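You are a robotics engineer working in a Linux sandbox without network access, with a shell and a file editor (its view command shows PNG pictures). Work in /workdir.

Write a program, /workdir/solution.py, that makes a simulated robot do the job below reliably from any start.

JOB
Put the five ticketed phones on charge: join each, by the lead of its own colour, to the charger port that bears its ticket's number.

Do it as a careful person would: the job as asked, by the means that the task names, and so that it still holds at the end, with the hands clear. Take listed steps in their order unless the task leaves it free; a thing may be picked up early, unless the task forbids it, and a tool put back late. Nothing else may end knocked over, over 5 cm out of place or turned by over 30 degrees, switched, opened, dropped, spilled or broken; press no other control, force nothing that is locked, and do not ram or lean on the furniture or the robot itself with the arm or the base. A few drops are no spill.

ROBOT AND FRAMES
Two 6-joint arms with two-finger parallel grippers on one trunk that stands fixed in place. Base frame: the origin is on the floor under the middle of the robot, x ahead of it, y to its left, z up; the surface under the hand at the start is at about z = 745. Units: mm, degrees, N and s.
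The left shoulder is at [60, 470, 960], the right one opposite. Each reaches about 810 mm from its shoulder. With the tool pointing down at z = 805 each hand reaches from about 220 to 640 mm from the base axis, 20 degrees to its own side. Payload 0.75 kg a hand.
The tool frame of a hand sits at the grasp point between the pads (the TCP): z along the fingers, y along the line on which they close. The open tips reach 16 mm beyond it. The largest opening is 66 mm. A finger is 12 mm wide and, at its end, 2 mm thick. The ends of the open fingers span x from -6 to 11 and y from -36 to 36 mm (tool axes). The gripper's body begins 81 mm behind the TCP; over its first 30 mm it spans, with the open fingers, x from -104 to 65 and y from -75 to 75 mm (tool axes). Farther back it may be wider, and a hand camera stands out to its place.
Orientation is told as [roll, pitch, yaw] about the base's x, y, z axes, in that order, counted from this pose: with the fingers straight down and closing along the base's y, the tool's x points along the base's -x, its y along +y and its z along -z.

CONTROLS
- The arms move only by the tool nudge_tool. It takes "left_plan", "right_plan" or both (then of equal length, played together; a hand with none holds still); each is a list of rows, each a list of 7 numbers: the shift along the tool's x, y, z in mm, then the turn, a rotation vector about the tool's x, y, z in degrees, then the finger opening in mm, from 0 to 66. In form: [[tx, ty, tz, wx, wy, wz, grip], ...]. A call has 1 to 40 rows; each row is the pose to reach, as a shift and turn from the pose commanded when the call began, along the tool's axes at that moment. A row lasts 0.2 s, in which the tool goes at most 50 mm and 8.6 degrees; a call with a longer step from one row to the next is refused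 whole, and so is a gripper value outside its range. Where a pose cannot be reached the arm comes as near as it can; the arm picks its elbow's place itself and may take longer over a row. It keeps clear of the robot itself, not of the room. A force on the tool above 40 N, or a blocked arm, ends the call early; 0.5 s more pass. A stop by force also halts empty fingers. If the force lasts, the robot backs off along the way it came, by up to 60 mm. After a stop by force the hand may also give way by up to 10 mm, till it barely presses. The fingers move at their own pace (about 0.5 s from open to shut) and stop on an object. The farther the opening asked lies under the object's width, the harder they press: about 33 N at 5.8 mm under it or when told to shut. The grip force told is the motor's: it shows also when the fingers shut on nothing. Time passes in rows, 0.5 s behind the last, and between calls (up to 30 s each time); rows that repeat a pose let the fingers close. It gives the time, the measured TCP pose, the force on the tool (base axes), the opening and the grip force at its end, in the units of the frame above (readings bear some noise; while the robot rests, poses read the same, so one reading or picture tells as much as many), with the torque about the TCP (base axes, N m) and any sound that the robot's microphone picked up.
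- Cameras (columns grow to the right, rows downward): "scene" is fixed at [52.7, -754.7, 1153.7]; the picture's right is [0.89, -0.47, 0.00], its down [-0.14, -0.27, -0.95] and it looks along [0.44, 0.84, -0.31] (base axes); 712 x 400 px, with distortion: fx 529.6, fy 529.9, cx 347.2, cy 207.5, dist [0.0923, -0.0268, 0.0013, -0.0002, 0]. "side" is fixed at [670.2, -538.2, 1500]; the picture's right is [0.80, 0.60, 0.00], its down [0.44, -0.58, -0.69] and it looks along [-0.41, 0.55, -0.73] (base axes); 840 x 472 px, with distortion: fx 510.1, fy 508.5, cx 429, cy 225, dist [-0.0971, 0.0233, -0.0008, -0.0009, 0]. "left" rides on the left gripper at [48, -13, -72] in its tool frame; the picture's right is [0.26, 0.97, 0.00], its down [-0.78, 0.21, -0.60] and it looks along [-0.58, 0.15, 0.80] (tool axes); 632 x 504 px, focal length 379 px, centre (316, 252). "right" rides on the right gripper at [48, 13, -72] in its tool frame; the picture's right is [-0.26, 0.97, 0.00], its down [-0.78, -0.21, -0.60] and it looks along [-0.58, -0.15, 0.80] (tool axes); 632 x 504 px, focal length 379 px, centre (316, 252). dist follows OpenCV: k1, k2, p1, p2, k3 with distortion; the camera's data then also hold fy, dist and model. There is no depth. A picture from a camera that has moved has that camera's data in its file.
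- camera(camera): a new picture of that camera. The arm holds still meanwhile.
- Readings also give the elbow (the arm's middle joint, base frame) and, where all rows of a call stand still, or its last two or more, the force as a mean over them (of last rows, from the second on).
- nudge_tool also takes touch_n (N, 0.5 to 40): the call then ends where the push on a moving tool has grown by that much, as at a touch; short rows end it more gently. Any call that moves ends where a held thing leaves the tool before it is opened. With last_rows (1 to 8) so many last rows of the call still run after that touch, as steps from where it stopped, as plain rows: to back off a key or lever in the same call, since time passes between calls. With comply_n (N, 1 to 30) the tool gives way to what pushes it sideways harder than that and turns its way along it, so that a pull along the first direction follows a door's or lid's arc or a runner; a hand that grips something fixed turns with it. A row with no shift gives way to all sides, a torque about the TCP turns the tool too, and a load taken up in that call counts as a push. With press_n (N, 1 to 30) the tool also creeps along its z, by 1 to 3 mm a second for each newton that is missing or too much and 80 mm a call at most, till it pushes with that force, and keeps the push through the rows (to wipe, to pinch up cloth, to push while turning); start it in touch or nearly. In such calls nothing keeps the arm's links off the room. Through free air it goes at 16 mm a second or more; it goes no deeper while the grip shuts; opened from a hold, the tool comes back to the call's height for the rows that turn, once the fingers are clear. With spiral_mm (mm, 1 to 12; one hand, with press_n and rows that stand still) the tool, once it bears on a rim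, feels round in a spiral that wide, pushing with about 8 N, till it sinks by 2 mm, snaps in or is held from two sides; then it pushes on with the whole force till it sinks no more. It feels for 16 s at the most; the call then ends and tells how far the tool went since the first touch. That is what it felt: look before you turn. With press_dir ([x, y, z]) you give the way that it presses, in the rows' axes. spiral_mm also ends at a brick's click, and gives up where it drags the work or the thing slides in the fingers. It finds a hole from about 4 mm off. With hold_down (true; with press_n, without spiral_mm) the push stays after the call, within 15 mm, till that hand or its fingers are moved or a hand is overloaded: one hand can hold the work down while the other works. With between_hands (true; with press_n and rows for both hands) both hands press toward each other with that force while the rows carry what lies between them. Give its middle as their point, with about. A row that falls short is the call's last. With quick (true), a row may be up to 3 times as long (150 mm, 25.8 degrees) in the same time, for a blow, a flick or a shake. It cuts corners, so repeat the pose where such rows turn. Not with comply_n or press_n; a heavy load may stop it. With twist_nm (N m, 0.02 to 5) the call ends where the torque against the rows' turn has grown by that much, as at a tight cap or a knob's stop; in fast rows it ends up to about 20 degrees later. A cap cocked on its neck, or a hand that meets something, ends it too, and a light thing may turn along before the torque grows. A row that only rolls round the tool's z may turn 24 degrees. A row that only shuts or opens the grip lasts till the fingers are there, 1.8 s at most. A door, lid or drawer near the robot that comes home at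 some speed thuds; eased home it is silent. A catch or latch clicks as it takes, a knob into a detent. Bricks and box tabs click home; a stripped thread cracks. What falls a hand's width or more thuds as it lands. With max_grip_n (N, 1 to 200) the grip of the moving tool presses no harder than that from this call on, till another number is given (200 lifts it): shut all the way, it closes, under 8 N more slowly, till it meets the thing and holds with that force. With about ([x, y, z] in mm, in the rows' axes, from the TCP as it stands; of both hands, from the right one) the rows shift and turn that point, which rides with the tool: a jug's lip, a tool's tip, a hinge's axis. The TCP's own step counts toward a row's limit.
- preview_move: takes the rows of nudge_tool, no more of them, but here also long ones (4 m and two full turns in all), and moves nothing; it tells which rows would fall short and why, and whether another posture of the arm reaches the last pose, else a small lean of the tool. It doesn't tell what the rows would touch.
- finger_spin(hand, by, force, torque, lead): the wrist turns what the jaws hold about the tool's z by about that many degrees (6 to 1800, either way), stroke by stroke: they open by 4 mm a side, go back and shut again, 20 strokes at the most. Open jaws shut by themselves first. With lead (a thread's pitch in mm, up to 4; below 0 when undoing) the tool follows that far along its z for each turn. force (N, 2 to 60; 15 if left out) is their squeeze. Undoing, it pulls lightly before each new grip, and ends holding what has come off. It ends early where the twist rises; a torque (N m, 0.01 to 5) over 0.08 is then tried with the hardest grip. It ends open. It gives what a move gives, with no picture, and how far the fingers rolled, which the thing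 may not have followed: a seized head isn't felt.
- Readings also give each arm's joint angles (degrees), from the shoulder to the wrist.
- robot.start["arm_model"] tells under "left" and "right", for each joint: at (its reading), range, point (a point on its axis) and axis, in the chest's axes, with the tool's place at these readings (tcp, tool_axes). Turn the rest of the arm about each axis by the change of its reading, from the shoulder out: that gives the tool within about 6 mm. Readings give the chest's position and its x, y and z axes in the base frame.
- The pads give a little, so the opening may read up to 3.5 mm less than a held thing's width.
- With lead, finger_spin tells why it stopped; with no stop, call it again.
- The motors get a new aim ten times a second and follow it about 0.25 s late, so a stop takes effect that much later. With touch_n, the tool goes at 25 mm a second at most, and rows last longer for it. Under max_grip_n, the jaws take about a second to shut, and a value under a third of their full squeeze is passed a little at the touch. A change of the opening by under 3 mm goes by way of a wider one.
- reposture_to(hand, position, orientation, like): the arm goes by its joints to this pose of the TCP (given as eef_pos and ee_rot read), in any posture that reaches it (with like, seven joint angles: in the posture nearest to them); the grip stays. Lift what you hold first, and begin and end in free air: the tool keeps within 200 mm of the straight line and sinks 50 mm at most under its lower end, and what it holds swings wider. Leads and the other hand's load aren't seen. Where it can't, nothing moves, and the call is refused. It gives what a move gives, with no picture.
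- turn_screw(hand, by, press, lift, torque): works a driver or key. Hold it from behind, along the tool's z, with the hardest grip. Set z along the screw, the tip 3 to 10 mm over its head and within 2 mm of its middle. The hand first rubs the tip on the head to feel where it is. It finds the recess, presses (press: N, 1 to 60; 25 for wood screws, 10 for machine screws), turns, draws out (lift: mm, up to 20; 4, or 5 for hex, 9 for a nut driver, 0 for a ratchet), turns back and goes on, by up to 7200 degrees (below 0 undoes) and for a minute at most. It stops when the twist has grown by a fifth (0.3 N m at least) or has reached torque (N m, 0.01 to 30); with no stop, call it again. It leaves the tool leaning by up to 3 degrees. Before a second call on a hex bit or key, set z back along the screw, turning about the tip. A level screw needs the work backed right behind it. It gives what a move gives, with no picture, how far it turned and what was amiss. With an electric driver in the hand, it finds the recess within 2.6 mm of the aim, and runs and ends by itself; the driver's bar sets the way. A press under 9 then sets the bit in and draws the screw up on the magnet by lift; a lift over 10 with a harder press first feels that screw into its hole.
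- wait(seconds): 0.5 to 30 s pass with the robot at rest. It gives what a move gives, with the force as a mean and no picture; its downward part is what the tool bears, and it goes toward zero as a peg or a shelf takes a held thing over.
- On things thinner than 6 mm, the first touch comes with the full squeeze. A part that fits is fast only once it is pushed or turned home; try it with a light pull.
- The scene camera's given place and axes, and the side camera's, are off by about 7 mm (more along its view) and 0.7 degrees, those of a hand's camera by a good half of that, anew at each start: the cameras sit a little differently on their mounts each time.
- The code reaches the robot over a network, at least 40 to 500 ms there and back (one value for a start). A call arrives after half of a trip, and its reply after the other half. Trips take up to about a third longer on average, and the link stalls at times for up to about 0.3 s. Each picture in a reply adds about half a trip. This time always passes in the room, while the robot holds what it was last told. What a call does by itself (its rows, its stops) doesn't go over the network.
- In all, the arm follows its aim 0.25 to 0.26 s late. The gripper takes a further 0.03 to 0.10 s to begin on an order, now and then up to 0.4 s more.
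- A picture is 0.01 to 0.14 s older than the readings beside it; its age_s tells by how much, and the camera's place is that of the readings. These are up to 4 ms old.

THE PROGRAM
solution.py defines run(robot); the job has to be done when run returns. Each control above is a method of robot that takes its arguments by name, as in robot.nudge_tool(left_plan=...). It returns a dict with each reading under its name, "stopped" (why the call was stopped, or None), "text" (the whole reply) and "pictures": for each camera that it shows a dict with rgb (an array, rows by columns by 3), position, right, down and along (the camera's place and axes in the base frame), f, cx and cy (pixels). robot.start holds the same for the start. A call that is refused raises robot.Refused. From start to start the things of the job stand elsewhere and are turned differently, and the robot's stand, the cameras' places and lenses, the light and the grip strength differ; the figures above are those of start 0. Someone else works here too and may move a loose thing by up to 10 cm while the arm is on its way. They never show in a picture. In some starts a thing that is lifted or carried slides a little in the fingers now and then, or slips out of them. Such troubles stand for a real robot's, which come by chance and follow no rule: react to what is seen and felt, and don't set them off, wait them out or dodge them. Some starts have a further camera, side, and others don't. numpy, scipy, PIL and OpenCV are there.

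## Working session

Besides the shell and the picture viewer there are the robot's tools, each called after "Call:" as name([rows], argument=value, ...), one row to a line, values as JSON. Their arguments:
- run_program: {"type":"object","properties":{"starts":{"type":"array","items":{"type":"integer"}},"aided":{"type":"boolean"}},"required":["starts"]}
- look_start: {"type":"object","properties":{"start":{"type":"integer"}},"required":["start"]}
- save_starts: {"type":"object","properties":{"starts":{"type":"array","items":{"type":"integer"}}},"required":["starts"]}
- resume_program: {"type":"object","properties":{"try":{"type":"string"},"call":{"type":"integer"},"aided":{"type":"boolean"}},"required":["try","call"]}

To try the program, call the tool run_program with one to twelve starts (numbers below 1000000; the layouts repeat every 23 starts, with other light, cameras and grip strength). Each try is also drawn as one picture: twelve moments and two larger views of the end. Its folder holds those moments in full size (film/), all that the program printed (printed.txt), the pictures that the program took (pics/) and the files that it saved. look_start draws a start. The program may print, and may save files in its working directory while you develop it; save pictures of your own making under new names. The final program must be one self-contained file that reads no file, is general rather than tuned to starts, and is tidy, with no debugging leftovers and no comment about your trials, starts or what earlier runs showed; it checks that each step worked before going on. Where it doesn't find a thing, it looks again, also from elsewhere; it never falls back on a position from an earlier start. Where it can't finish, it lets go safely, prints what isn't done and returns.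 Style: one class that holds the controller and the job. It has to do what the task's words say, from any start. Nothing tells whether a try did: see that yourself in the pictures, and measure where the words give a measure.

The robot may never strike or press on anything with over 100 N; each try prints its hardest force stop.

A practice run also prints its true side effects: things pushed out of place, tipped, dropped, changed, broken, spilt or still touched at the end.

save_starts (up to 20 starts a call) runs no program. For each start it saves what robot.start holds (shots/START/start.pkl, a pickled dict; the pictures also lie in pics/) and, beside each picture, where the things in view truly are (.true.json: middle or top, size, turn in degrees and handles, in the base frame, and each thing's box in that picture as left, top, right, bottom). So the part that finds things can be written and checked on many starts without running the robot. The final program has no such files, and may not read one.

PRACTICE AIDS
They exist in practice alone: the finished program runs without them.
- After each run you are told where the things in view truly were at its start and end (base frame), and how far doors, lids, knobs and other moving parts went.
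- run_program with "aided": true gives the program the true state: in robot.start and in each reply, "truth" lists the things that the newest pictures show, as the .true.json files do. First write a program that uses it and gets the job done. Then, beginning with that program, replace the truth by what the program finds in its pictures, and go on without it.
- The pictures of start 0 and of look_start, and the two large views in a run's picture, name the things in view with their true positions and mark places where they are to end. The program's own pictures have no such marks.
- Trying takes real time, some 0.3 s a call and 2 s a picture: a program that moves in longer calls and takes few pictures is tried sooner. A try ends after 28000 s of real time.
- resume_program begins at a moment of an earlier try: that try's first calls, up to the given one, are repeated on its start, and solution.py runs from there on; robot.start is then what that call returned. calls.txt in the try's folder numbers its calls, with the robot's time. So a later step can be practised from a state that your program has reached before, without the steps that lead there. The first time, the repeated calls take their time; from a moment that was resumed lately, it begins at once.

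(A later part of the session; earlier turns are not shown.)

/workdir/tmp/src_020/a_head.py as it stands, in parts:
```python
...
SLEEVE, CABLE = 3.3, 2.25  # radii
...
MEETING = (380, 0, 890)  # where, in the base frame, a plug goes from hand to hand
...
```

```bash
cd /workdir && cat > s1.py <<'E'
import sys,re,glob
run=sys.argv[1]; only=sys.argv[2:]
for d in sorted(glob.glob(f'runs/{run}_start*'),key=lambda d:int(d.split('start')[1])):
    if only and d.split('start')[1] not in only: continue
    print('==',d); cur=''
    for l in open(d+'/notes.txt'):
        l=l.rstrip()
        if l.startswith(('CROSS',)): print(l)
        elif l.startswith('CK'):
            if cur: print(cur)
            cur=l[3:].replace('ADVANCE ','')
        elif l.startswith(' found'):
            m=re.search(r'\[([^\]]*)\] \[([^\]]*)\]',l); p=[round(float(x)) for x in m[1].split()]; a=[round(float(x)) for x in m[2].split()]; cur+=f' {p}{a}'.replace(', ',',')
        elif l.startswith(' leg'): w=l.split(); cur=re.sub(r' <[^>]*>$','',cur)+' <%s %s %s%s>'%(w[1][0],w[2],w[w.index('grip')+1],' CABLE' if 'CABLE' in l else '')
        elif l.startswith(' PASS from'): cur+=' P'
        elif l.startswith(' MEETING') and 'None' in l: cur+=' nomeet'
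        elif l.startswith(' FEED'): cur+=' SNAP' if 'SNAP' in l else ' f'
        elif l.startswith('SETBACK'): cur+=' !'+l.split('(',1)[1][1:45]
        elif 'pop' in l and 'heard' in l: cur+=' POP'
        elif l.startswith('INSPECTED'): cur+=l[9:]
        elif l.startswith(('TIMEOUT','Traceback')): cur+=' '+l
    print(cur)
E
python s1.py 020 0 3 12 16
```

```text
== runs/020_start0
CROSS ['blue/green 26:36', 'yellow/purple 33:118']
37 t73 small blue [-122,218,4][0,1,34] <l passed 0.0> P SNAP
95 t193 large blue [-153,246,3][0,-1,83] <l passed 0.0> P SNAP
150 t295 large red [-97,17,5][0,-1,10] <r direct 2.1> SNAP
195 t372 small red [-88,-34,4][0,1,19] <r laid 1.1> nomeet
218 t423 small red [-130,95,4][0,0,73] <l direct 0.1> SNAP
254 t486 large purple [-111,-98,4][0,0,20] <r direct 0.4> SNAP
299 t556 small purple [-90,-160,3][-1,0,8] <r direct 0.3> SNAP
336 t612 small green [-42,72,3][0,2,7] <l passed 0.6> !something else came up with it')
358 t658 small green [-78,45,6][0,35,4] <l passed 3.4> !the fingers did not close on it alone')
379 t713 small green [-78,45,8][0,24,2] <l passed 4.3> !something else came up with it') POP
404 t776 INSPECT ['large green', 'small green', 'large yellow', 'small yellow', 'small red']
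421 t807 small red [-90,169,4][0,1,13] <l direct 0.1> SNAP
462 t868 small green [-168,81,3][-1,4,57] <r direct 0.8> POP SNAP
508 t949 INSPECT ['large green', 'large yellow', 'small yellow', 'small red']
527 t982 small red [-15,156,4][-1,10,119] !no hand reaches it')
536 t1002 small red [-16,156,6][0,-2,125] !no hand reaches it')
541 t1013 small red [-15,157,4][0,2,121] !no hand reaches it')
546 t1025 small red [-15,156,3][0,6,121] !no hand reaches it')
551 t1036 small red [-15,156,4][0,0,124] !no hand reaches it')
556 t1047 small red [-15,156,4][0,-1,122] !no hand reaches it')
561 t1059 small red [-15,155,4][0,-1,125] !no hand reaches it')
566 t1070 large green [-144,-186,11][90,-7,-175] <r laid 2.0> nomeet
612 t1174 large green [-255,-59,8][90,0,-122] <l passed 0.8> P P SNAP
683 t1304 large yellow [-56,-248,4][0,0,-28] <r passed 0.0> P SNAP
742 t1409 small yellow [-86,-290,4][0,4,-53] <r passed 5.5> P SNAP
800 t1512 small red [-31,158,4][0,1,37] <l laid 3.7 CABLE> !the fingers closed on another lead')
818 t1547 small red [-32,157,4][-1,3,36] <l passed 3.4> SNAP
858 t1608 INSPECT []
== runs/020_start3
CROSS ['blue/green 427:363']
37 t68 small blue [-49,192,3][0,2,29] <l passed 0.0> P SNAP
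91 t176 large blue [-154,142,4][0,-1,66] <l direct 0.1> SNAP
144 t251 large red [-54,24,5][0,-4,44] <l direct 0.1> SNAP
186 t306 small red [-51,-24,4][0,1,20] <l direct 0.3> SNAP
226 t359 small purple [-77,-196,4][0,0,2] <r direct 0.1> SNAP
264 t412 large purple [-78,-141,4][0,-2,21] <r passed 0.6> P !it is not held as it should be')
299 t483 large purple [-117,-140,5][1,29,-34] <r passed 0.7> nomeet
321 t530 large purple [-61,-182,4][0,0,-49] <l direct 0.7> SNAP
365 t593 small green [-100,-74,5][-1,-3,22] <r direct 3.3> !the fingers came down on something')
385 t637 small green [-98,-75,3][0,12,16] <r direct 1.6> !the fingers came down on something')
402 t673 small green [-95,-74,3][0,14,14] <r direct 1.8> f SNAP
473 t763 large green [-10,-178,5][0,18,49] <r laid 12.7 CABLE> !the fingers did not close on it alone')
501 t815 large green [-10,-163,6][0,-3,53] <r laid 15.7 CABLE> !the fingers did not close on it alone')
519 t846 large green [-10,-175,5][0,0,53] <r laid 16.1 CABLE> !no hand reaches it')
526 t859 large green [-10,-175,6][0,-2,54] <r laid 8.6 CABLE> !no hand reaches it')
533 t872 large green [-10,-175,7][0,-4,54] <l laid 4.5 CABLE> !the fingers did not close on it alone')
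555 t913 large green [-11,-174,7][0,-4,51] <l laid 4.6 CABLE> !the fingers closed on another lead')
576 t952 large green [-11,-174,7][0,-5,51] <r laid 6.3 CABLE>
596 t984 large green [-118,-188,18][0,4,-171] <r laid 6.3> !the fingers came down on something')
651 t1142 large green [-104,-264,18][0,0,-88] <r passed 10.7> !the fingers came down on something')
703 t1284 large green [-198,-160,8][0,0,136] <r passed 4.8> nomeet
729 t1348 large yellow [-96,-238,5][-1,2,10] <r laid 1.1> !the fingers came down on something')
747 t1388 large yellow [-93,-248,4][-1,-1,9] <r laid 1.1> POP nomeet
770 t1435 INSPECT ['large green', 'small blue', 'large yellow', 'small yellow']
797 t1474 small blue [-42,-128,35][0,4,-4] <r direct 0.4> f
863 t1587 large yellow [-114,-2,3][0,-2,62] <l direct 0.3> SNAP
908 t1650 small yellow [-108,-280,3][1,-1,-56] <r passed 0.0> P SNAP
963 t1739 large green [-188,-102,6][-1,-2,75] <l laid 1.3> nomeet
985 t1778 large green [-115,16,6][0,-3,54] <l direct 0.9> SNAP
1031 t1838 INSPECT []
== runs/020_start12
CROSS ['blue/green 91:32']
37 t78 large red [-51,-3,6][0,-1,11] <r direct 0.1> SNAP
84 t181 small red [-41,-54,4][0,1,10] <r laid 0.1> nomeet
104 t229 small red [-113,55,3][-1,1,62] <l direct 0.3> SNAP
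142 t296 small purple [-47,-191,4][0,1,-1] <r direct 0.3> SNAP
181 t360 large purple [-45,-136,4][0,2,15] <r direct 0.4> SNAP
227 t430 small blue [-63,248,4][0,0,23] <l passed 0.0> P SNAP
278 t529 large blue [-120,267,3][-2,-1,78] <l passed 0.0> P SNAP
333 t634 small green [-89,97,4][0,0,6] <l passed 8.0> !something else came up with it') POP
391 t824 INSPECT ['large green', 'small green', 'large yellow', 'small yellow', 'small red']
408 t855 small red [-30,180,3][0,1,23] <l direct 0.1> SNAP
448 t916 small green [-125,86,3][0,4,37] <r direct 2.9> SNAP
492 t992 large green [-193,90,4][0,0,94] <l direct 0.1> SNAP
540 t1075 large yellow [-66,-274,5][-1,-4,27] <r passed 0.0> !something else came up with it')
560 t1118 large yellow [-137,-252,3][0,0,37] <r passed 4.8> !something else came up with it')
583 t1170 large yellow [-196,-217,7][0,-6,58] <r passed 5.4> !something else came up with it')
605 t1214 large yellow [-163,-188,4][0,-1,60] <r passed 0.4> P SNAP
665 t1320 small yellow [-188,-270,8][89,-4,-108] <r passed 4.6> !the fingers did not close on it alone')
692 t1380 small yellow [-182,-257,5][90,10,-105] <r passed 0.8> P SNAP
748 t1479 INSPECT []
== runs/020_start16
CROSS ['yellow/purple 82:74']
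37 t72 small green [-41,127,4][0,-1,22] <l passed 0.0> !the fingers came down on something')
50 t128 small green [-41,127,4][0,0,22] <l passed 0.2> !the fingers came down on something')
65 t158 small green [-42,127,7][0,-8,22] <l passed 0.4> P SNAP
115 t246 large green [-74,151,4][1,-2,72] <l direct 0.1> SNAP
164 t321 large yellow [-73,-271,4][0,1,-27] <r passed 0.0> P SNAP
215 t413 small yellow [-116,-282,3][1,-2,-75] <r passed 0.0> P SNAP
266 t507 large red [-81,-23,5][1,2,-11] <l direct 0.1> SNAP
309 t568 small red [-92,-74,4][0,2,-12] <l direct 1.4> !something else came up with it')
333 t624 small red [-161,-157,3][1,0,-40] <l direct 0.3> SNAP
373 t690 small purple [-95,180,6][90,11,-140] <l laid 5.2> !the fingers came down on something')
432 t846 small purple [-105,181,4][1,11,-137] <l passed 3.4> P !the right hand cannot reach that far')
464 t914 small purple [-117,-40,4][0,-3,8] <r direct 2.3> !the fingers did not close on it alone')
482 t950 small purple [-122,-7,4][0,4,17] <r direct 0.5> SNAP
520 t1011 large purple [-191,51,4][0,32,156] <l laid 1.6> nomeet
552 t1074 large purple [-205,-54,6][0,-5,96] <r passed 0.4> P SNAP
603 t1166 small blue [-45,258,4][1,1,-7] <l passed 0.0> P SNAP
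657 t1256 large blue [-109,189,4][-1,-1,68] <l passed 0.0> P !the left hand was stopped: stopped in row 9 
682 t1303 large blue [-88,157,5][0,-3,59] <l passed 0.2> P SNAP
739 t1399 INSPECT []
```

```bash
cd /workdir && wc -l src/*.py && cat src/a_head.py
```

```text
  437 src/a_head.py
  272 src/b_arm.py
  155 src/c_sight.py
  216 src/d_things.py
  526 src/e_job.py
 1606 total
"""Joins each ticketed phone, by the lead of its colour, to the charger port of its number.

Lengths are in mm. Places are told in the rack's frame: its origin lies on the table under the
middle of the charger's front, x points into the ports, y to the left and z up. A plug's frame
lies where its nose leaves its body, with x along the nose. Poses are 4 x 4 matrices.
"""
import contextlib
import itertools
from types import SimpleNamespace

import cv2
import numpy as np
from scipy.optimize import linear_sum_assignment
from scipy.spatial.transform import Rotation

DEG = np.pi / 180

# The rack: five phone bays beside a charger with five ports.
BAYS = (-310, -220, -130, 130, 220)
PORTS = (-62, -31, 0, 31, 62)
HOLE_HEIGHT = 40.0
CHARGER = ((1, -80, 0), (108, 80, 67))
PHONE = (152, 78, 14)

# The plugs: the body's length, width and height, the nose's, the radius of the body's edges, and how far
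# (degrees) a hand may be canted sideways at their holes.
PLUGS = {
    "large": SimpleNamespace(body=(25.9, 16.7, 8.75), nose=(9.0, 12.0, 4.5), rounding=1.5, cant=25),
    "small": SimpleNamespace(body=(23.8, 12.2, 7.7), nose=(6.3, 8.3, 2.5), rounding=1.25, cant=40),
}
SLEEVE, CABLE = 3.3, 2.25  # radii
GRAZING = 0.12  # a face seen at a flatter angle mirrors the room and loses its colour

# The arms: the joints that move, how far each hangs off its command, and how much of it friction swallows.
JOINTS = [0, 1, 3, 4, 5, 6]
SAG = np.array([0.0, -1.35, -0.45, -0.2, 0.0, 0.1]) * DEG
FRICTION = np.array([0.32, 0.83, 0.5, 0, 0, 0]) * DEG
STIFFNESS = np.array([130, 265, 200, 70, 90, 10]) * 1000.0  # N mm per radian
SMALLEST_STEP = 0.02 * DEG
FINGERTIP = np.array([[9.3, 0, 16.4], [-0.4, 0, 16.4]])
TIPS = np.array([4, 0, 16])
FINGER_HULL = np.r_[FINGERTIP, FINGERTIP + (0, 2, 0), [[22.7, 30.5, -50], [-28.2, 7.6, -60]]]
GRIPPER_BODY = np.array(list(itertools.product((-104, 65), (-75, 75), (-81, -111))))
WRIST, REACH = np.array([0, 0, -200, 1.0]), 588.0  # the wrist in the tool's frame, and how far it gets from the shoulder
PAD_GIVE = 0.7
ELBOW, WRIST_BEND, LEAST_BEND = 2, 4, 25 * DEG  # two of the joints, and how far the elbow stays bent
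# How far the joints keep from their limits: in a plan, in a plan to plug in, and on the way.
AMPLE, SCANT, BARE = 3 * DEG, 1.5 * DEG, 0.3 * DEG

# What is estimated for each arm, and how far each part may lie off at first.
OFFSETS, MOUNT, RACK, SLACK = slice(0, 6), slice(6, 12), slice(12, 16), slice(16, 22)
SLACK_SPREAD = np.array([0.25 * DEG] * 3 + [0.8] * 3)
FIRST_SPREAD = np.r_[[2.5 * DEG] * 6, [0.3 * DEG] * 3, [3.5] * 3, 25, 90, 5, 1.5 * DEG, SLACK_SPREAD]

# Picture channels in which edges are sought, and the classes of a picture's pixels.
LOW, HIGH, WARMTH, CHROMA, TINT = range(5)
DARK, GREY, WOOD, PAINT, OTHER = range(5)
DIMNESS = 0.2  # added to a pixel's brightness before its chroma is divided by it, so that grain is not taken for colour

# The map of the table has one cell per mm; a cell holds the number of a lead or one of these.
MAP_CORNER, MAP_SHAPE = np.array([-430, -470]), (428, 940)
SEAM, FREE, UNSEEN = 5, 6, 7  # a seam is where the colours of two leads run together
LAYERS = (4, 11, 18, 26, 34, 42, 50)  # the heights at which plugs are sought

TRAVEL_HEIGHT, NEAR_LOOK, WIDE_LOOK = 105.0, 125.0, 230.0
OVER_CABLES = 57.0  # no cable hangs as high as this
ROOM = (-225, -35)  # the strip of the table, between the robot and the rack, in which the hands work freely
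SLACK_SPAN = 330.0  # the two ends of a lead may lie this far apart without one dragging the other
MEETING = (380, 0, 890)  # where, in the base frame, a plug goes from hand to hand
FRONT_LEAN, REAR_LEAN = 12, -33  # how a hand leans (degrees) that holds a plug by its front, and by its rear
TURNS, TURNS_IN_A_ROW = 80, 10

# How a plug may have shifted in the fingers: pitch (degrees), along and up.
HELD_GUESSES = ((0, 0, 0), (0, -5, 0), (0, 5, 0), (0, 0, -4), (-15, 0, 0), (15, 0, 0), (0, 0, 4), (-35, 0, 0), (35, 0, 0),
                (-15, -6, -4), (15, -6, -4))

# Where a nose is tried in turn, to the left of its hole's middle and above it.
FEELING = ((0, 0), (0, 0), (0, -0.8), (0, 0.8), (0.8, 0), (-0.8, 0))
ENTERED = 2.8  # a nose that has got this deep is in its hole
PUSH_FEELING, PUSH_HOME = 9.0, 24.0  # newtons


def frame(turn=(0, 0, 0), shift=(0, 0, 0)):
    """The pose of a rotation vector (radians) and a shift."""
    pose = np.eye(4)
    pose[:3, :3] = cv2.Rodrigues(np.array(turn, float))[0]
    pose[:3, 3] = shift
    return pose


def twist(pose):
    """A pose's rotation vector and shift, in one row."""
    return np.r_[Rotation.from_matrix(pose[:3, :3]).as_rotvec(), pose[:3, 3]]


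def nudged(pose, change):
    return pose @ frame(change[:3], change[3:])


def shifted(pose, shift):
    return frame(shift=shift) @ pose


def raised(pose):
    return shifted(pose, (0, 0, max(0, TRAVEL_HEIGHT - pose[2, 3])))


def inverse(pose):
    return np.linalg.inv(pose)


def carry(pose, points):
    return np.asarray(points, float) @ pose[:3, :3].T + pose[:3, 3]


def hand_pose(place, roll=0.0, pitch=0.0, yaw=0.0):
    """A tool pose, with the angles (degrees) counted from the fingers pointing straight down."""
    pose = frame(shift=place)
    pose[:3, :3] = Rotation.from_euler("xyz", [roll, pitch, yaw], degrees=True).as_matrix() * [-1, 1, -1]
    return pose


def heading(pose):
    return np.arctan2(pose[1, 0], pose[0, 0])


def angles_of(pose):
    return Rotation.from_matrix(pose[:3, :3]).as_euler("xyz", degrees=True)


def level(pose):
    return frame((0, 0, heading(pose)), pose[:3, 3])


def level_poses(x, y, yaw):
    """Poses on the table, from arrays of their places and headings (degrees)."""
    poses = np.tile(np.eye(4), (len(x), 1, 1))
    poses[:, :3, :3], poses[:, :2, 3] = Rotation.from_euler("z", yaw[:, None], degrees=True).as_matrix(), np.c_[x, y]
    return poses


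def unit(vectors):
    return vectors / (np.linalg.norm(vectors, axis=-1, keepdims=True) + 1e-9)


def grid(*axes):
    return np.array(list(itertools.product(*axes)), float)


def project(view, camera, points):
    local = (points - camera[:3, 3]) @ camera[:3, :3]
    return local[..., :2] / np.maximum(local[..., 2:], 1.0) * view.focal + view.centre


def sample(image, pixels, outside=0):
    """The image's values at a two-dimensional array of pixels."""
    way = cv2.INTER_NEAREST if image.dtype == np.uint8 else cv2.INTER_LINEAR
    return cv2.remap(image, np.clip(pixels, -9, 9999).astype(np.float32), None, way, borderValue=outside)


def corners(ends, width, height):
    """The corners of a box that lies along the x axis."""
    return np.array(list(itertools.product(ends, (-width / 2, width / 2), (-height / 2, height / 2))))


def fill(image, view, camera, points, value):
    """Paints the pixels that the hull of some points takes up."""
    if ((points - camera[:3, 3]) @ camera[:3, 2]).min() > 15:
        cv2.fillConvexPoly(image, cv2.convexHull(np.int32(np.round(project(view, camera, points)))), value)
    return image


def blocked(eye, points, low, high):
    """Which points a box hides from the eye."""
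    rays = points - eye
    rays[np.abs(rays) < 1e-6] = 1e-6
    near, far = (np.array(low) - eye) / rays, (np.array(high) - eye) / rays
    enter, leave = np.minimum(near, far).max(1), np.maximum(near, far).min(1)
    return (enter < leave) & (enter < 0.999) & (leave > 0)


def slope(function, at, steps):
    """A function's value and its derivatives."""
    value = function(at)
    return value, np.array([(function(at + step) - value) / step.sum() for step in np.diag(steps)]).T


def edges_of(segments):
    """Points along straight edges.

    A segment is: its two ends, the side on which the channel's value is higher, the normal of the
    face that must be in sight, the channel, the number of points and the radius of its rounding.
    """
    rows = []
    for start, end, higher, face, channel, count, radius in segments:
        start, span = np.array(start, float), np.subtract(end, start)
        rows += [(start + span * (k + 0.5) / count, unit(span), higher, face, channel, radius) for k in range(count)]
    names = ("point", "tangent", "higher", "face", "channel", "radius")
    return SimpleNamespace(**{name: np.array(column) for name, column in zip(names, zip(*rows))})


def rack_edges(eye, taken):
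    """The rack's sharp edges as seen from the eye, without the holes in which a plug sits."""
    front, up, segments = (-1, 0, 0), (0, 0, 1), []

    def rectangle(middle, first, second, face, sign, channel, counts):
        middle, first, second = np.array([middle, first, second], float)
        for (along, across), count in zip(((first, second), (second, first)), counts):
            for side in (middle - across, middle + across):
                higher = sign * unit(side - middle)
                segments.append((side - 0.7 * along, side + 0.7 * along, higher, face, channel, count, 0))

    def closely(y):
        return (8, 6) if np.linalg.norm(eye - (0, y, HOLE_HEIGHT)) < 160 else (4, 2)

    for y in set(PORTS) - taken:
        rectangle((0, y, HOLE_HEIGHT), (0, 6.74, 0), (0, 0, 2.94), front, 1, LOW, closely(y))
    for y in set(BAYS) - taken:
        rectangle((0, y, HOLE_HEIGHT), (0, 4.64, 0), (0, 0, 1.64), front, 1, HIGH, closely(y))
    for y in BAYS:
        rectangle((41.4, y, 47), (0, 21.22, 0), (23.33, 0, 0), up, -1, LOW, (5, 5))
    for y, side in itertools.product(BAYS, (-1, 1)):
        segments.append(((4.16, y + side * 10, 36.97), (4.16, y + side * 30, 36.97), (1, 0, 1), front, CHROMA, 4, 2.9))
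        if y + side * 90 in BAYS:
            gap = y + side * 42.32
            segments.append(((4.54, gap, 17), (4.54, gap, 31), (0, -side, 0), front, HIGH, 3, 0))
    for side in (-1, 1):
        if eye[1] * side < 78:
            y = side * 79.93
            segments.append(((3.2, y, 19), (3.2, y, 45), (0, -side, 0), front, LOW, 5, 3.1))
            segments.append(((10, y, 66.85), (100, y, 66.85), (0, -side, 0), up, LOW, 6, 3.1))
    segments.append(((3.06, -76, 15.7), (3.06, 76, 15.7), (1, 0, 1), front, LOW, 16, 3.1))
    segments.append(((106.9, -76, 66.85), (106.9, 76, 66.85), (-1, 0, -1), up, LOW, 8, 3.1))
    segments.append(((0.67, -350, 0.48), (0.67, 260, 0.48), (1, 0, 1), front, WARMTH, 60, 0))
    edges = edges_of(segments)
    edges.shown = (np.sum(unit(eye - edges.point) * edges.face, 1) > 0.15) & ~blocked(eye, edges.point, *CHARGER)
    return edges


def rack_patches():
    """Points on the rack's faces, and the class of colour that each shows."""
    patches = []
    for y in BAYS:
        patches += [(x, y + side, 47, PAINT) for x in (8, 75, 95) for side in (-25, 0, 25)]
        patches += [(x, y + side, 47, PAINT) for x in (22, 40, 58) for side in (-29, 29)]
        patches += [(x, y + side, 47, GREY) for x in (22, 40, 58) for side in (-17, 17)]
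        for z, kind in ((40, PAINT), (27, WOOD), (15, WOOD)):
            patches += [(0, y + side, z, kind) for side in (-25, -12, 12, 25)]
    for y in np.linspace(-77, 77, 11):
        patches += [(1, y, 18, GREY), (1, y, 29, GREY), (100, y, 68, GREY), (45, y, 68, GREY)]
    for y in PORTS:
        patches += [(0, y + side, 40, DARK if abs(side) < 5 else GREY) for side in (-11, -4, 0, 4, 11)]
    for y in np.linspace(-340, 250, 40):
        patches += [(-1, y, 5, WOOD), (-7, y, 0, GREY)]
    patches = np.array(patches)
    return patches[:, :3], patches[:, 3].astype(int)


def finger_edges(width):
    """The outline of the open fingers, in the tool's frame."""
    segments = []
    for side in (-1, 1):
        for start, end, higher, count in (((7.8, 0.03, 16.49), (1.2, -0.1, 16.2), (0, -1, 0.3), 8),
                                          ((-2.72, 0.54, 10), (-17.28, 4.59, -30), (-1, -1, 0), 16),
                                          ((10.15, 3.89, 12), (15.05, 14.35, -12.3), (1, 0.3, 0.8), 16)):
            start, end = np.add([start, end], (0, width / 2, 0)) * (1, side, 1)
            segments.append((start, end, np.multiply(higher, (1, side, 1)), (0, 0, 0), HIGH, count, 0))
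    edges = edges_of(segments)
    edges.shown = np.ones(len(edges.point), bool)
    return edges


def plug_edges(eye, size, in_hand=None, opening=0):
    """The outline of a plug's coloured body as seen from the eye, in the plug's frame."""
    length, nose = size.body[0], np.array(size.nose)
    middle, half = np.array([-length / 2, 0, 0]), np.array(size.body) / 2 - size.rounding
    segments = []
    for along, first, second in ((0, 1, 2), (1, 2, 0), (2, 0, 1)):
        span = np.eye(3)[along] * half[along]
        for signs in itertools.product((-1, 1), repeat=2):
            out = np.zeros(3)
            out[[first, second]] = signs
            corner = middle + out * half
            facing = unit(eye - corner) * out - GRAZING
            if facing[first] * facing[second] < 0:
                segments.append((corner - span, corner + span, -out, out, TINT, int(half[along] * 1.2), size.rounding))
    edges = edges_of(segments)
    rim = edges.point + unit(edges.face) * size.rounding
    edges.shown = ~blocked(eye, rim, nose * (0, -0.55, -0.55), nose * (1, 0.55, 0.55))
    beyond = rim + unit(rim - eye) * 30
    edges.shown &= ~blocked(eye, beyond, (-length - 30, -SLEEVE, -SLEEVE), (-length, SLEEVE, SLEEVE))
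    if in_hand is not None:
        for side in (-1, 1):
            inner, outer = side * (opening / 2 + 0.1), side * 30
            edges.shown &= ~blocked(carry(in_hand, eye), carry(in_hand, rim), (-6, inner, -60), (12, outer, 17))
    return edges


def half_span(size, directions):
    """Half the thickness of a plug's body in directions that lie across it."""
    return np.abs(directions[..., 1:]) @ (np.array(size.body[1:]) / 2 - size.rounding) + size.rounding


def plug_stencil(size, rays):
    """Points round a plug's middle, just inside and outside its outline as seen along each ray, and their weights.

    A row tells a point by its place along the plug, the end that it goes with, and its place across the plug, in
    half widths and in mm. The weight is above zero where the lead's colour should show.
    """
    end = size.body[0] / 2
    along = np.linspace(2 - end, end - 2, 7)
    groups = (([(x, 0, side, -1.3 * side) for x in along for side in (-1, 1)], 0.2),
              ([(side * (end - 1.8), side, y, 0) for y in (-0.75, -0.25, 0.25, 0.75) for side in (-1, 1)], 0.12),
              ([(x, 0, 0, 0) for x in along], 0.1),
              ([(x, 0, side, 1.8 * side) for x in along for side in (-1, 1)], -0.2),
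              ([(end + x, 1, 0, y) for x in (1.8, 4, 7) for y in (-3, -1, 1, 3)], -0.18),
              ([(-end - x, -1, 0, side * 5.5) for x in (2, 5) for side in (-1, 1)], -0.08),
              ([(-end - x, -1, 0, 0) for x in (2, 4, 7, 10)], 0.12))
    x, ends, sides, y, weights = np.array([(*row, weight / len(group)) for group, weight in groups for row in group]).T
    across = unit(np.cross(rays, (1, 0, 0)))
    slant = np.minimum(np.abs(rays[:, 0]) / np.hypot(rays[:, 1], rays[:, 2]), 1.5)
    overhang = (half_span(size, np.cross(across, (1, 0, 0))) - 0.5) * slant
    points = (y + np.outer(half_span(size, across), sides))[..., None] * across[:, None]
    points[..., 0] = x + np.outer(overhang, ends)
    return points, weights


def layer(view, height, cell=1):
    """What a picture shows of the loose leads, drawn as a map at some height."""
    to_table = np.array([[0, cell, MAP_CORNER[0]], [cell, 0, MAP_CORNER[1]], [0, 0, height], [0, 0, 1]])
    to_pixels = np.array([[view.focal, 0, view.centre[0], 0], [0, view.focal, view.centre[1], 0], [0, 0, 1, 0]])
    return cv2.warpPerspective(view.loose, to_pixels @ inverse(view.camera) @ to_table,
                               (MAP_SHAPE[1] // cell, MAP_SHAPE[0] // cell),
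                               flags=cv2.INTER_NEAREST | cv2.WARP_INVERSE_MAP, borderValue=UNSEEN)


def cells(points):
    """Points on the table as pixels of its map."""
    return (np.asarray(points)[..., :2] - MAP_CORNER)[..., ::-1]


def middle_of(plug_pose):
    return carry(plug_pose, (-12, 0, 0))


def apart(plug_pose, other):
    return np.hypot(*(middle_of(plug_pose) - middle_of(other))[:2])


def same_place(plug_pose, other):
    return apart(plug_pose, other) < 8 and plug_pose[:3, 0] @ other[:3, 0] > 0.95


def resting_height(size, turns):
    """The height of a plug's middle when it lies on the table, turned in these ways."""
    return half_span(size, turns[..., 2, :]) + 10 * np.abs(turns[..., 2, 0])


def footing(plug):
    """A level frame in which to grip a loose plug, and the plug's width and height in it."""
    pose = frame((0, 0, heading(plug.pose)), middle_of(plug.pose)) @ frame(shift=(12, 0, 0))
    width, height = 2 * half_span(plug.size, pose[:3, 1:3].T @ plug.pose[:3, :3])
    pose[2, 3] = max(height / 2, pose[2, 3] - 2)
    return pose, width, height


def cant_of(grip):
    """How far (degrees) a tool pose, given in a plug's frame, is canted about the plug's axis."""
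    return (np.arctan2(grip[2, 1], grip[1, 1]) / DEG + 90) % 180 - 90


def roll_of(grip):
    """From which side (radians about the plug's axis, from above) a tool pose, given in a plug's frame, comes."""
    return np.arctan2(grip[1, 2], -grip[2, 2])


def covered_by(grip):
    """From where to where along a plug the ends of the fingers cover it."""
    along = carry(grip, np.linspace(FINGERTIP, FINGER_HULL[4:], 5)[:2].reshape(-1, 3))[:, 0]
    return along.min(), along.max()


def second_grip(plug, at_front):
    """How a second hand can take a held plug, clear of the first; or None.

    It takes the front across the plug's thickness, or the rear across its width, as is needed to plug it in.
    """
    (_, width, height), (rear, front) = plug.size.body, covered_by(inverse(plug.in_hand))
    grip = frame((90 * DEG, 0, 0)) @ grip_on(width, FRONT_LEAN, 1) if at_front else grip_on(height + 1, REAR_LEAN, 18)
    gap = covered_by(grip)[0] - front if at_front else rear - covered_by(grip)[1]
    return shifted(grip, (np.clip(5 - gap, -2.5, 2.5) * (1 if at_front else -1), 0, 0)) if gap > -1 else None


def fit_to_plug_in(plug):
    """Whether a held plug sits in the fingers so that the hand can take it into its hole."""
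    grip = inverse(plug.in_hand)
    return 0.15 < grip[0, 2] < 0.8 and abs(cant_of(grip)) < plug.size.cant and carry(grip, FINGERTIP)[:, 0].max() < -2


def laying_poses(plug, opening):
    """Tool poses, in the frame of a spot on the table, in which a held plug is laid down; the flattest come first."""
    cant = cant_of(inverse(plug.in_hand))
    upright = frame((-cant * DEG, 0, 0)) @ inverse(plug.in_hand)
    lean = np.arctan2(upright[0, 2], -upright[2, 2]) / DEG
    upright = frame((0, (lean - np.clip(lean, -30, 40)) * DEG, 0)) @ upright
    cants = [np.clip(cant, -most, most) for most in (40, 20, 0)]
    if abs(cant) > 75:
        cants.insert(plug.turns % 2, -cants[0])
    for cant in cants:
        grip = frame((cant * DEG, 0, 0)) @ upright
        body = carry(grip @ plug.in_hand, corners((-plug.size.body[0], 0), *plug.size.body[1:]))
        yield shifted(grip, (0, 0, -min(body[:, 2].min() - 0.5, carry(grip, finger_points(opening))[:, 2].min() - 1.5)))


def nose_tip(plug):
    """The tip of a held plug's nose, in the tool's frame."""
    return carry(plug.in_hand, (plug.size.nose[0], 0, 0))


def seat_of(plug, gap=None):
    """A plug's pose in its hole, or with the tip of its nose that far before it."""
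    return frame(shift=(0 if gap is None else -gap - plug.size.nose[0], plug.hole, HOLE_HEIGHT))


def grip_on(height, lean, behind, reverse=False):
    """The tool's pose in the frame of a lying thing of that height, with the pads that far behind its origin."""
    pose = hand_pose((0, 0, 0), pitch=lean, yaw=180 * reverse)
    pose[2, 3] = min(2.0, height - 4) - height / 2 - carry(pose, FINGERTIP)[:, 2].min()
    pad = carry(pose, (4, 0, 0))
    pose[0, 3] = -behind - pad[0] - pose[0, 2] * (1.5 - pad[2]) / pose[2, 2]
    return pose


def finger_points(opening):
    """Points along the edges of both fingers, in the tool's frame."""
    edges = np.linspace(FINGER_HULL[:4], FINGER_HULL[[4, 5, 4, 5]], 8).reshape(-1, 3) + (0, opening / 2, 0)
    return np.r_[edges, edges * (1, -1, 1)]
```

```bash
cd /workdir && cat src/b_arm.py
```

```text
class ChargingJob:
    """The controller of both arms, their sight, and the job."""

    def __init__(self, robot):
        self.robot = robot
        self.arms = [self.new_arm("left", 1), self.new_arm("right", -1)]
        self.random = np.random.default_rng(0)
        self.leads, self.plugs, self.views = [], [], []
        self.snapped = self.popped = False
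        self.troubles = (RuntimeError, robot.Refused)
        self.table = np.full(MAP_SHAPE, UNSEEN, np.uint8)

    # ------------------------------------------------------------------ the arms

    def new_arm(self, name, side):
        start = self.robot.start
        model, chest = start["arm_model"][name], frame(shift=start["chest position"])
        chest[:3, :3] = Rotation.from_matrix(np.transpose(start["chest axes"])).as_matrix()
        home = frame(shift=model["tcp"])
        home[:3, :3] = Rotation.from_matrix(np.transpose(model["tool_axes"])).as_matrix()
        state = np.zeros(len(FIRST_SPREAD))
        state[RACK] = 525, 80, 745, 0
        arm = SimpleNamespace(
            name=name, side=side, home=chest @ home, rest=np.array(model["at"])[JOINTS] * DEG,
            axes=unit(np.array(model["axis"])[JOINTS]) @ chest[:3, :3].T,
            pivots=carry(chest, np.array(model["point"])[JOINTS]), limits=np.array(model["range"])[JOINTS].T * DEG,
            state=state, covariance=np.diag(FIRST_SPREAD ** 2), white=None, held=None, grip=66.0,
            parked=False, located=False)
        arm.limits[0, ELBOW] = LEAST_BEND
        arm.mount = inverse(arm.home) @ self.camera_reading(start["pictures"][name])
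        arm.joints = arm.last_seen = arm.rest
        self.take_readings(arm, start)
        arm.command = arm.joints + self.softness(arm, arm.joints)[0]
        return arm

    @staticmethod
    def camera_reading(picture):
        pose = frame(shift=picture["position"])
        pose[:3, :3] = Rotation.from_matrix(np.transpose([picture[k] for k in ("right", "down", "along")])).as_matrix()
        return pose

    @staticmethod
    def forward(arm, joints):
        """The tool's pose in the base frame, and how it turns and shifts with each joint."""
        pose, axes, pivots = np.eye(4), [], []
        for axis, pivot, angle in zip(arm.axes, arm.pivots, joints - arm.rest):
            axes.append(pose[:3, :3] @ axis)
            pivots.append(carry(pose, pivot))
            turn = frame(axis * angle)
            turn[:3, 3] = pivot - turn[:3, :3] @ pivot
            pose = pose @ turn
        pose = pose @ arm.home
        return pose, np.c_[axes, np.cross(axes, pose[:3, 3] - pivots)].T

    def backward(self, arm, goal, joints):
        """The joint angles near the given ones that put the tool at a pose in the base frame, and the miss."""
        weights = np.array([200, 200, 200, 1, 1, 1])
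        for _ in range(40):
            pose, jacobian = self.forward(arm, joints)
            miss = np.r_[twist(goal @ inverse(pose))[:3], goal[:3, 3] - pose[:3, 3]] * weights
            if np.abs(miss).max() < 0.01:
                break
            jacobian = jacobian * weights[:, None]
            step = np.linalg.solve(jacobian.T @ jacobian + 20 * np.eye(6), jacobian.T @ miss)
            joints = joints + step / max(1, np.abs(step).max() / 0.3)
        return joints, np.linalg.norm(miss)

    def take_readings(self, arm, reply):
        reading = hand_pose(reply[arm.name + "_eef_pos"], *reply[arm.name + "_ee_rot"])
        arm.joints = self.backward(arm, reading, np.array(reply[arm.name + "_joint angles"])[JOINTS] * DEG)[0]
        arm.width = reply[arm.name + "_gripper_width"]
        arm.force, arm.torque = np.array(reply[arm.name + "_wrist_force"]), np.array(reply[arm.name + "_torque"])

    @staticmethod
    def rack(state):
        """The rack's pose in the base frame."""
        return frame((0, 0, state[RACK][3]), state[RACK][:3])

    def tool(self, arm, state=None):
        """Where the tool truly is."""
        state = arm.state if state is None else state
        return nudged(inverse(self.rack(state)) @ self.forward(arm, arm.joints + state[OFFSETS])[0], state[SLACK])

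    def mount(self, arm, state=None):
        """Where the camera truly sits on the tool."""
        return nudged(arm.mount, (arm.state if state is None else state)[MOUNT])

    def camera(self, arm, state=None):
        return self.tool(arm, state) @ self.mount(arm, state)

    def joints_for(self, arm, pose, near, margin):
        """The joint readings at which the tool truly has a pose, or None if it is out of reach."""
        offsets = arm.state[OFFSETS]
        goal = self.rack(arm.state) @ pose @ inverse(nudged(np.eye(4), arm.state[SLACK]))
        joints, miss = self.backward(arm, goal, near + offsets)
        joints = joints - offsets
        inside = np.all((joints > arm.limits[0] + margin) & (joints < arm.limits[1] - margin))
        return joints if miss < 0.5 and inside else None

    def route(self, arm, goals, stride, margin=BARE, leeway=40, start=None):
        """Joint readings along straight lines through the goals, or None if they leave the arm's reach.

        Where a line lies just out of reach, it is drawn in toward the shoulder, by the leeway at the most.
        """
        here, joints = start or (self.tool(arm), arm.joints)
        path, shoulder = [], carry(inverse(self.rack(arm.state)), arm.pivots[1])
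        for goal in goals:
            change = twist(inverse(here) @ goal)
            count = int(max(np.linalg.norm(change[3:]) / stride, np.linalg.norm(change[:3]) / (6 * DEG))) + 1
            for part in np.arange(1, count + 1) / count:
                pose = nudged(here, change * part)
                inward = unit((shoulder - (pose @ WRIST)[:3]) * (1, 1, 0))
                tries = (self.joints_for(arm, shifted(pose, inward * way), joints, margin) for way in range(0, leeway + 1, 2))
                joints = next((each for each in tries if each is not None), None)
                if joints is None:
                    return None
                path.append(joints)
            here = goal
        return path

    def softness(self, arm, joints):
        """The sag and the friction of each joint; the shoulder's grow with the arm's reach."""
        wrist, load = self.forward(arm, joints)[0] @ WRIST, np.ones(6)
        load[1] = np.hypot(*(wrist[:2] - arm.pivots[1][:2])) / 500
        return SAG * load, FRICTION * load

    def move(self, arm, *goals, stride=30.0, grip=None):
        """Takes the tool along straight lines through the goals."""
        path = self.route(arm, goals, stride)
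        if path is None:
            raise RuntimeError(f"the {arm.name} hand cannot reach that far")
        if grip is not None:
            arm.grip = float(grip)
        self.glide(arm, path)

    def glide(self, arm, path):
        """Runs through joint readings, and eases to a halt."""
        path = [arm.joints, *path]
        while np.abs(path[-1] - path[-2])[:3].max() > 0.5 * DEG:
            path.insert(-1, 0.45 * path[-2] + 0.55 * path[-1])
        for piece in np.array_split(path[1:], len(path) // 30 + 1):
            self.follow(arm, piece)

    def follow(self, arm, path):
        """Runs through joint readings; each joint is sent beyond its aim by what its friction swallows."""
        before = reached = arm.joints
        play = arm.command - before - self.softness(arm, before)[0]
        commands, way, run = [arm.command], np.zeros(6), np.zeros(6)
        for aim in path:
            step = np.where(np.abs(aim - reached) > SMALLEST_STEP, aim - reached, 0)
            run = np.where(step * way < 0, 0, run) + np.abs(step)
            reached, way = reached + step, np.where(step != 0, np.sign(step), way)
            sag, friction = self.softness(arm, aim)
            beyond = np.maximum(friction - 0.08 * DEG, way * play) * (FRICTION > 0)
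            commands.append(np.where(way != 0, reached + sag + way * beyond, arm.command))
        self.send(arm, commands[1:])
        sag, friction = self.softness(arm, arm.joints)
        went = arm.joints - before
        play = np.clip(commands[-1] - arm.joints - sag, -friction - 0.4 * DEG, friction + 0.4 * DEG)
        sliding = (run > 0.5 * DEG) | (went * way > 0.1 * DEG)
        arm.command = arm.joints + sag + np.where(sliding & (FRICTION > 0), way * friction, play)

    def send(self, arm, commands):
        """Sends the motors through a list of aims, as rows of shifts and turns."""
        poses = [self.forward(arm, command)[0] for command in (arm.command, *commands)]
        rows = []
        for last, pose in zip(poses, poses[1:]):
            change = twist(inverse(last) @ pose)
            count = int(max(np.linalg.norm(change[3:]) / 49, np.linalg.norm(change[:3]) / (8.4 * DEG))) + 1
            for part in np.arange(1, count + 1) / count:
                row = twist(inverse(poses[0]) @ nudged(last, change * part))
                rows.append([*row[3:].tolist(), *(row[:3] / DEG).tolist(), arm.grip])
        arm.command = commands[-1]
        self.nudge(arm, (rows + rows[-1:])[-40:])

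    def leverage(self, arm, point):
        """Where a point that rides with the tool is, and how it shifts with each joint."""
        at, shift = slope(lambda state: carry(self.tool(arm, state), point), arm.state, FIRST_SPREAD * 1e-3)
        return at, shift[:, OFFSETS]

    def trim(self, arm, point, place):
        """A small step of the three large joints that takes a point, which rides with the tool, to a place."""
        at, shift = self.leverage(arm, point)
        step = np.linalg.solve(shift[:, :3], place - at)
        self.follow(arm, [arm.joints + np.r_[step / max(1, np.abs(step).max() / (3 * DEG)), 0, 0, 0]])

    def settle(self, arm, goal, tolerance):
        """Trims the fingertips to their place in a pose; gives how far they stay above it.

        The tolerance tells how far they may lie off: along, across, above and below.
        """
        place = carry(goal, TIPS)
        for count in range(4):
            along, across, up = (carry(self.tool(arm), TIPS) - place) @ level(goal)[:3, :3]
            if count == 3 or np.all(np.less((abs(along), abs(across), up, -up), tolerance)) or (count and arm.force[2] > 6):
                break
            self.trim(arm, TIPS, place + (0, 0, up if -tolerance[3] < up < 0 else 0))
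        if max(abs(along), abs(across)) > 7:
            raise RuntimeError(f"the {arm.name} hand did not get to its place")
        return up

    def nudge(self, arm, rows):
        reply = self.robot.nudge_tool(**{arm.name + "_plan": rows})
        for each in self.arms:
            self.take_readings(each, reply)
        self.listen(reply)
        if reply["stopped"]:
            arm.command = arm.joints + self.softness(arm, arm.joints)[0]
            raise RuntimeError(f"the {arm.name} hand was stopped: {reply['stopped']}")

    def listen(self, reply):
        self.snapped |= "snap" in reply["text"]
        self.popped |= "pop" in reply["text"]

    def set_grip(self, arm, width):
        arm.grip = float(width)
        self.nudge(arm, [[0, 0, 0, 0, 0, 0, arm.grip]] * 2)

    # ------------------------------------------------------------------ getting about

    def other(self, arm):
        return self.arms[arm is self.arms[0]]

    def from_base(self, arm, place, **angles):
        return hand_pose(np.subtract(place, arm.state[RACK][:3]), **angles)

    def ready_pose(self, arm):
        return self.from_base(arm, (360, 220 * arm.side, 900))

    def spare_reach(self, arm, poses):
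        """About how much farther the arm could stretch than it has to for some poses."""
        wrists = (self.rack(arm.state) @ poses @ WRIST)[..., :3]
        return REACH - np.linalg.norm(wrists - arm.pivots[1], axis=-1)

    def ease(self, arm, pose, margin=AMPLE):
        """How far (degrees) the wrist stays from lying straight on its way down to a pose; 0 if out of reach."""
        if self.spare_reach(arm, pose) < -15:
            return 0
        ready = self.ready_pose(arm)
        path = self.route(arm, (raised(pose), pose), 60, margin, 0, (ready, self.joints_for(arm, ready, arm.rest, 0)))
        return 0 if path is None else max(np.min(path, 0)[WRIST_BEND] / DEG, 0)

    def has_room(self, pose, opening):
        """Whether a hand at this pose stays clear of the rack and of the plugs in it."""
        x, y, z = carry(pose, np.r_[finger_points(opening), GRIPPER_BODY]).T
        hits = (x > -2) & (z < np.where(np.abs(y) < CHARGER[1][1] + 10, CHARGER[1][2], HOLE_HEIGHT + PHONE[2]) + 5)
        for plug in self.plugs:
            hits |= plug.seated & (x > -38) & (np.abs(y - plug.hole) < 14) & (z < HOLE_HEIGHT + 9)
        return not hits.any()

    def travel(self, arm, goal, grip=None):
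        """Goes up, across and down to a pose, with the other hand out of the way."""
        self.park(self.other(arm))
        arm.parked = False
        here, there = raised(self.tool(arm)), raised(goal)
        halfway = hand_pose((here + there)[:3, 3] / 2, yaw=-30 * arm.side)
        for detour, bend in (([], 12), ([halfway], 8), ([], 5), ([halfway], 2), ([self.ready_pose(arm)], 0)):
            path = self.route(arm, (here, *detour, there, goal), 60)
            if path is not None and np.min(path, 0)[WRIST_BEND] > bend * DEG:
                break
        self.move(arm, here, *detour, there, goal, stride=20 if arm.held else 35, grip=grip)

    def park(self, arm):
        """Lifts a hand and takes it aside by its joints, which works from any posture."""
        if not arm.parked:
            up = self.route(arm, [raised(self.tool(arm))], 40) or [arm.joints - (0, 10 * DEG, 0, 0, 0, 0)]
            aside = self.joints_for(arm, self.from_base(arm, (320, 370 * arm.side, 960)), arm.rest, 0)
            count = int(np.max(np.abs(aside - up[-1]) / DEG / (3, 3, 4, 5, 5, 5))) + 2
            self.glide(arm, [*up[:-1], *np.linspace(up[-1], aside, count)])
            arm.parked = True
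```

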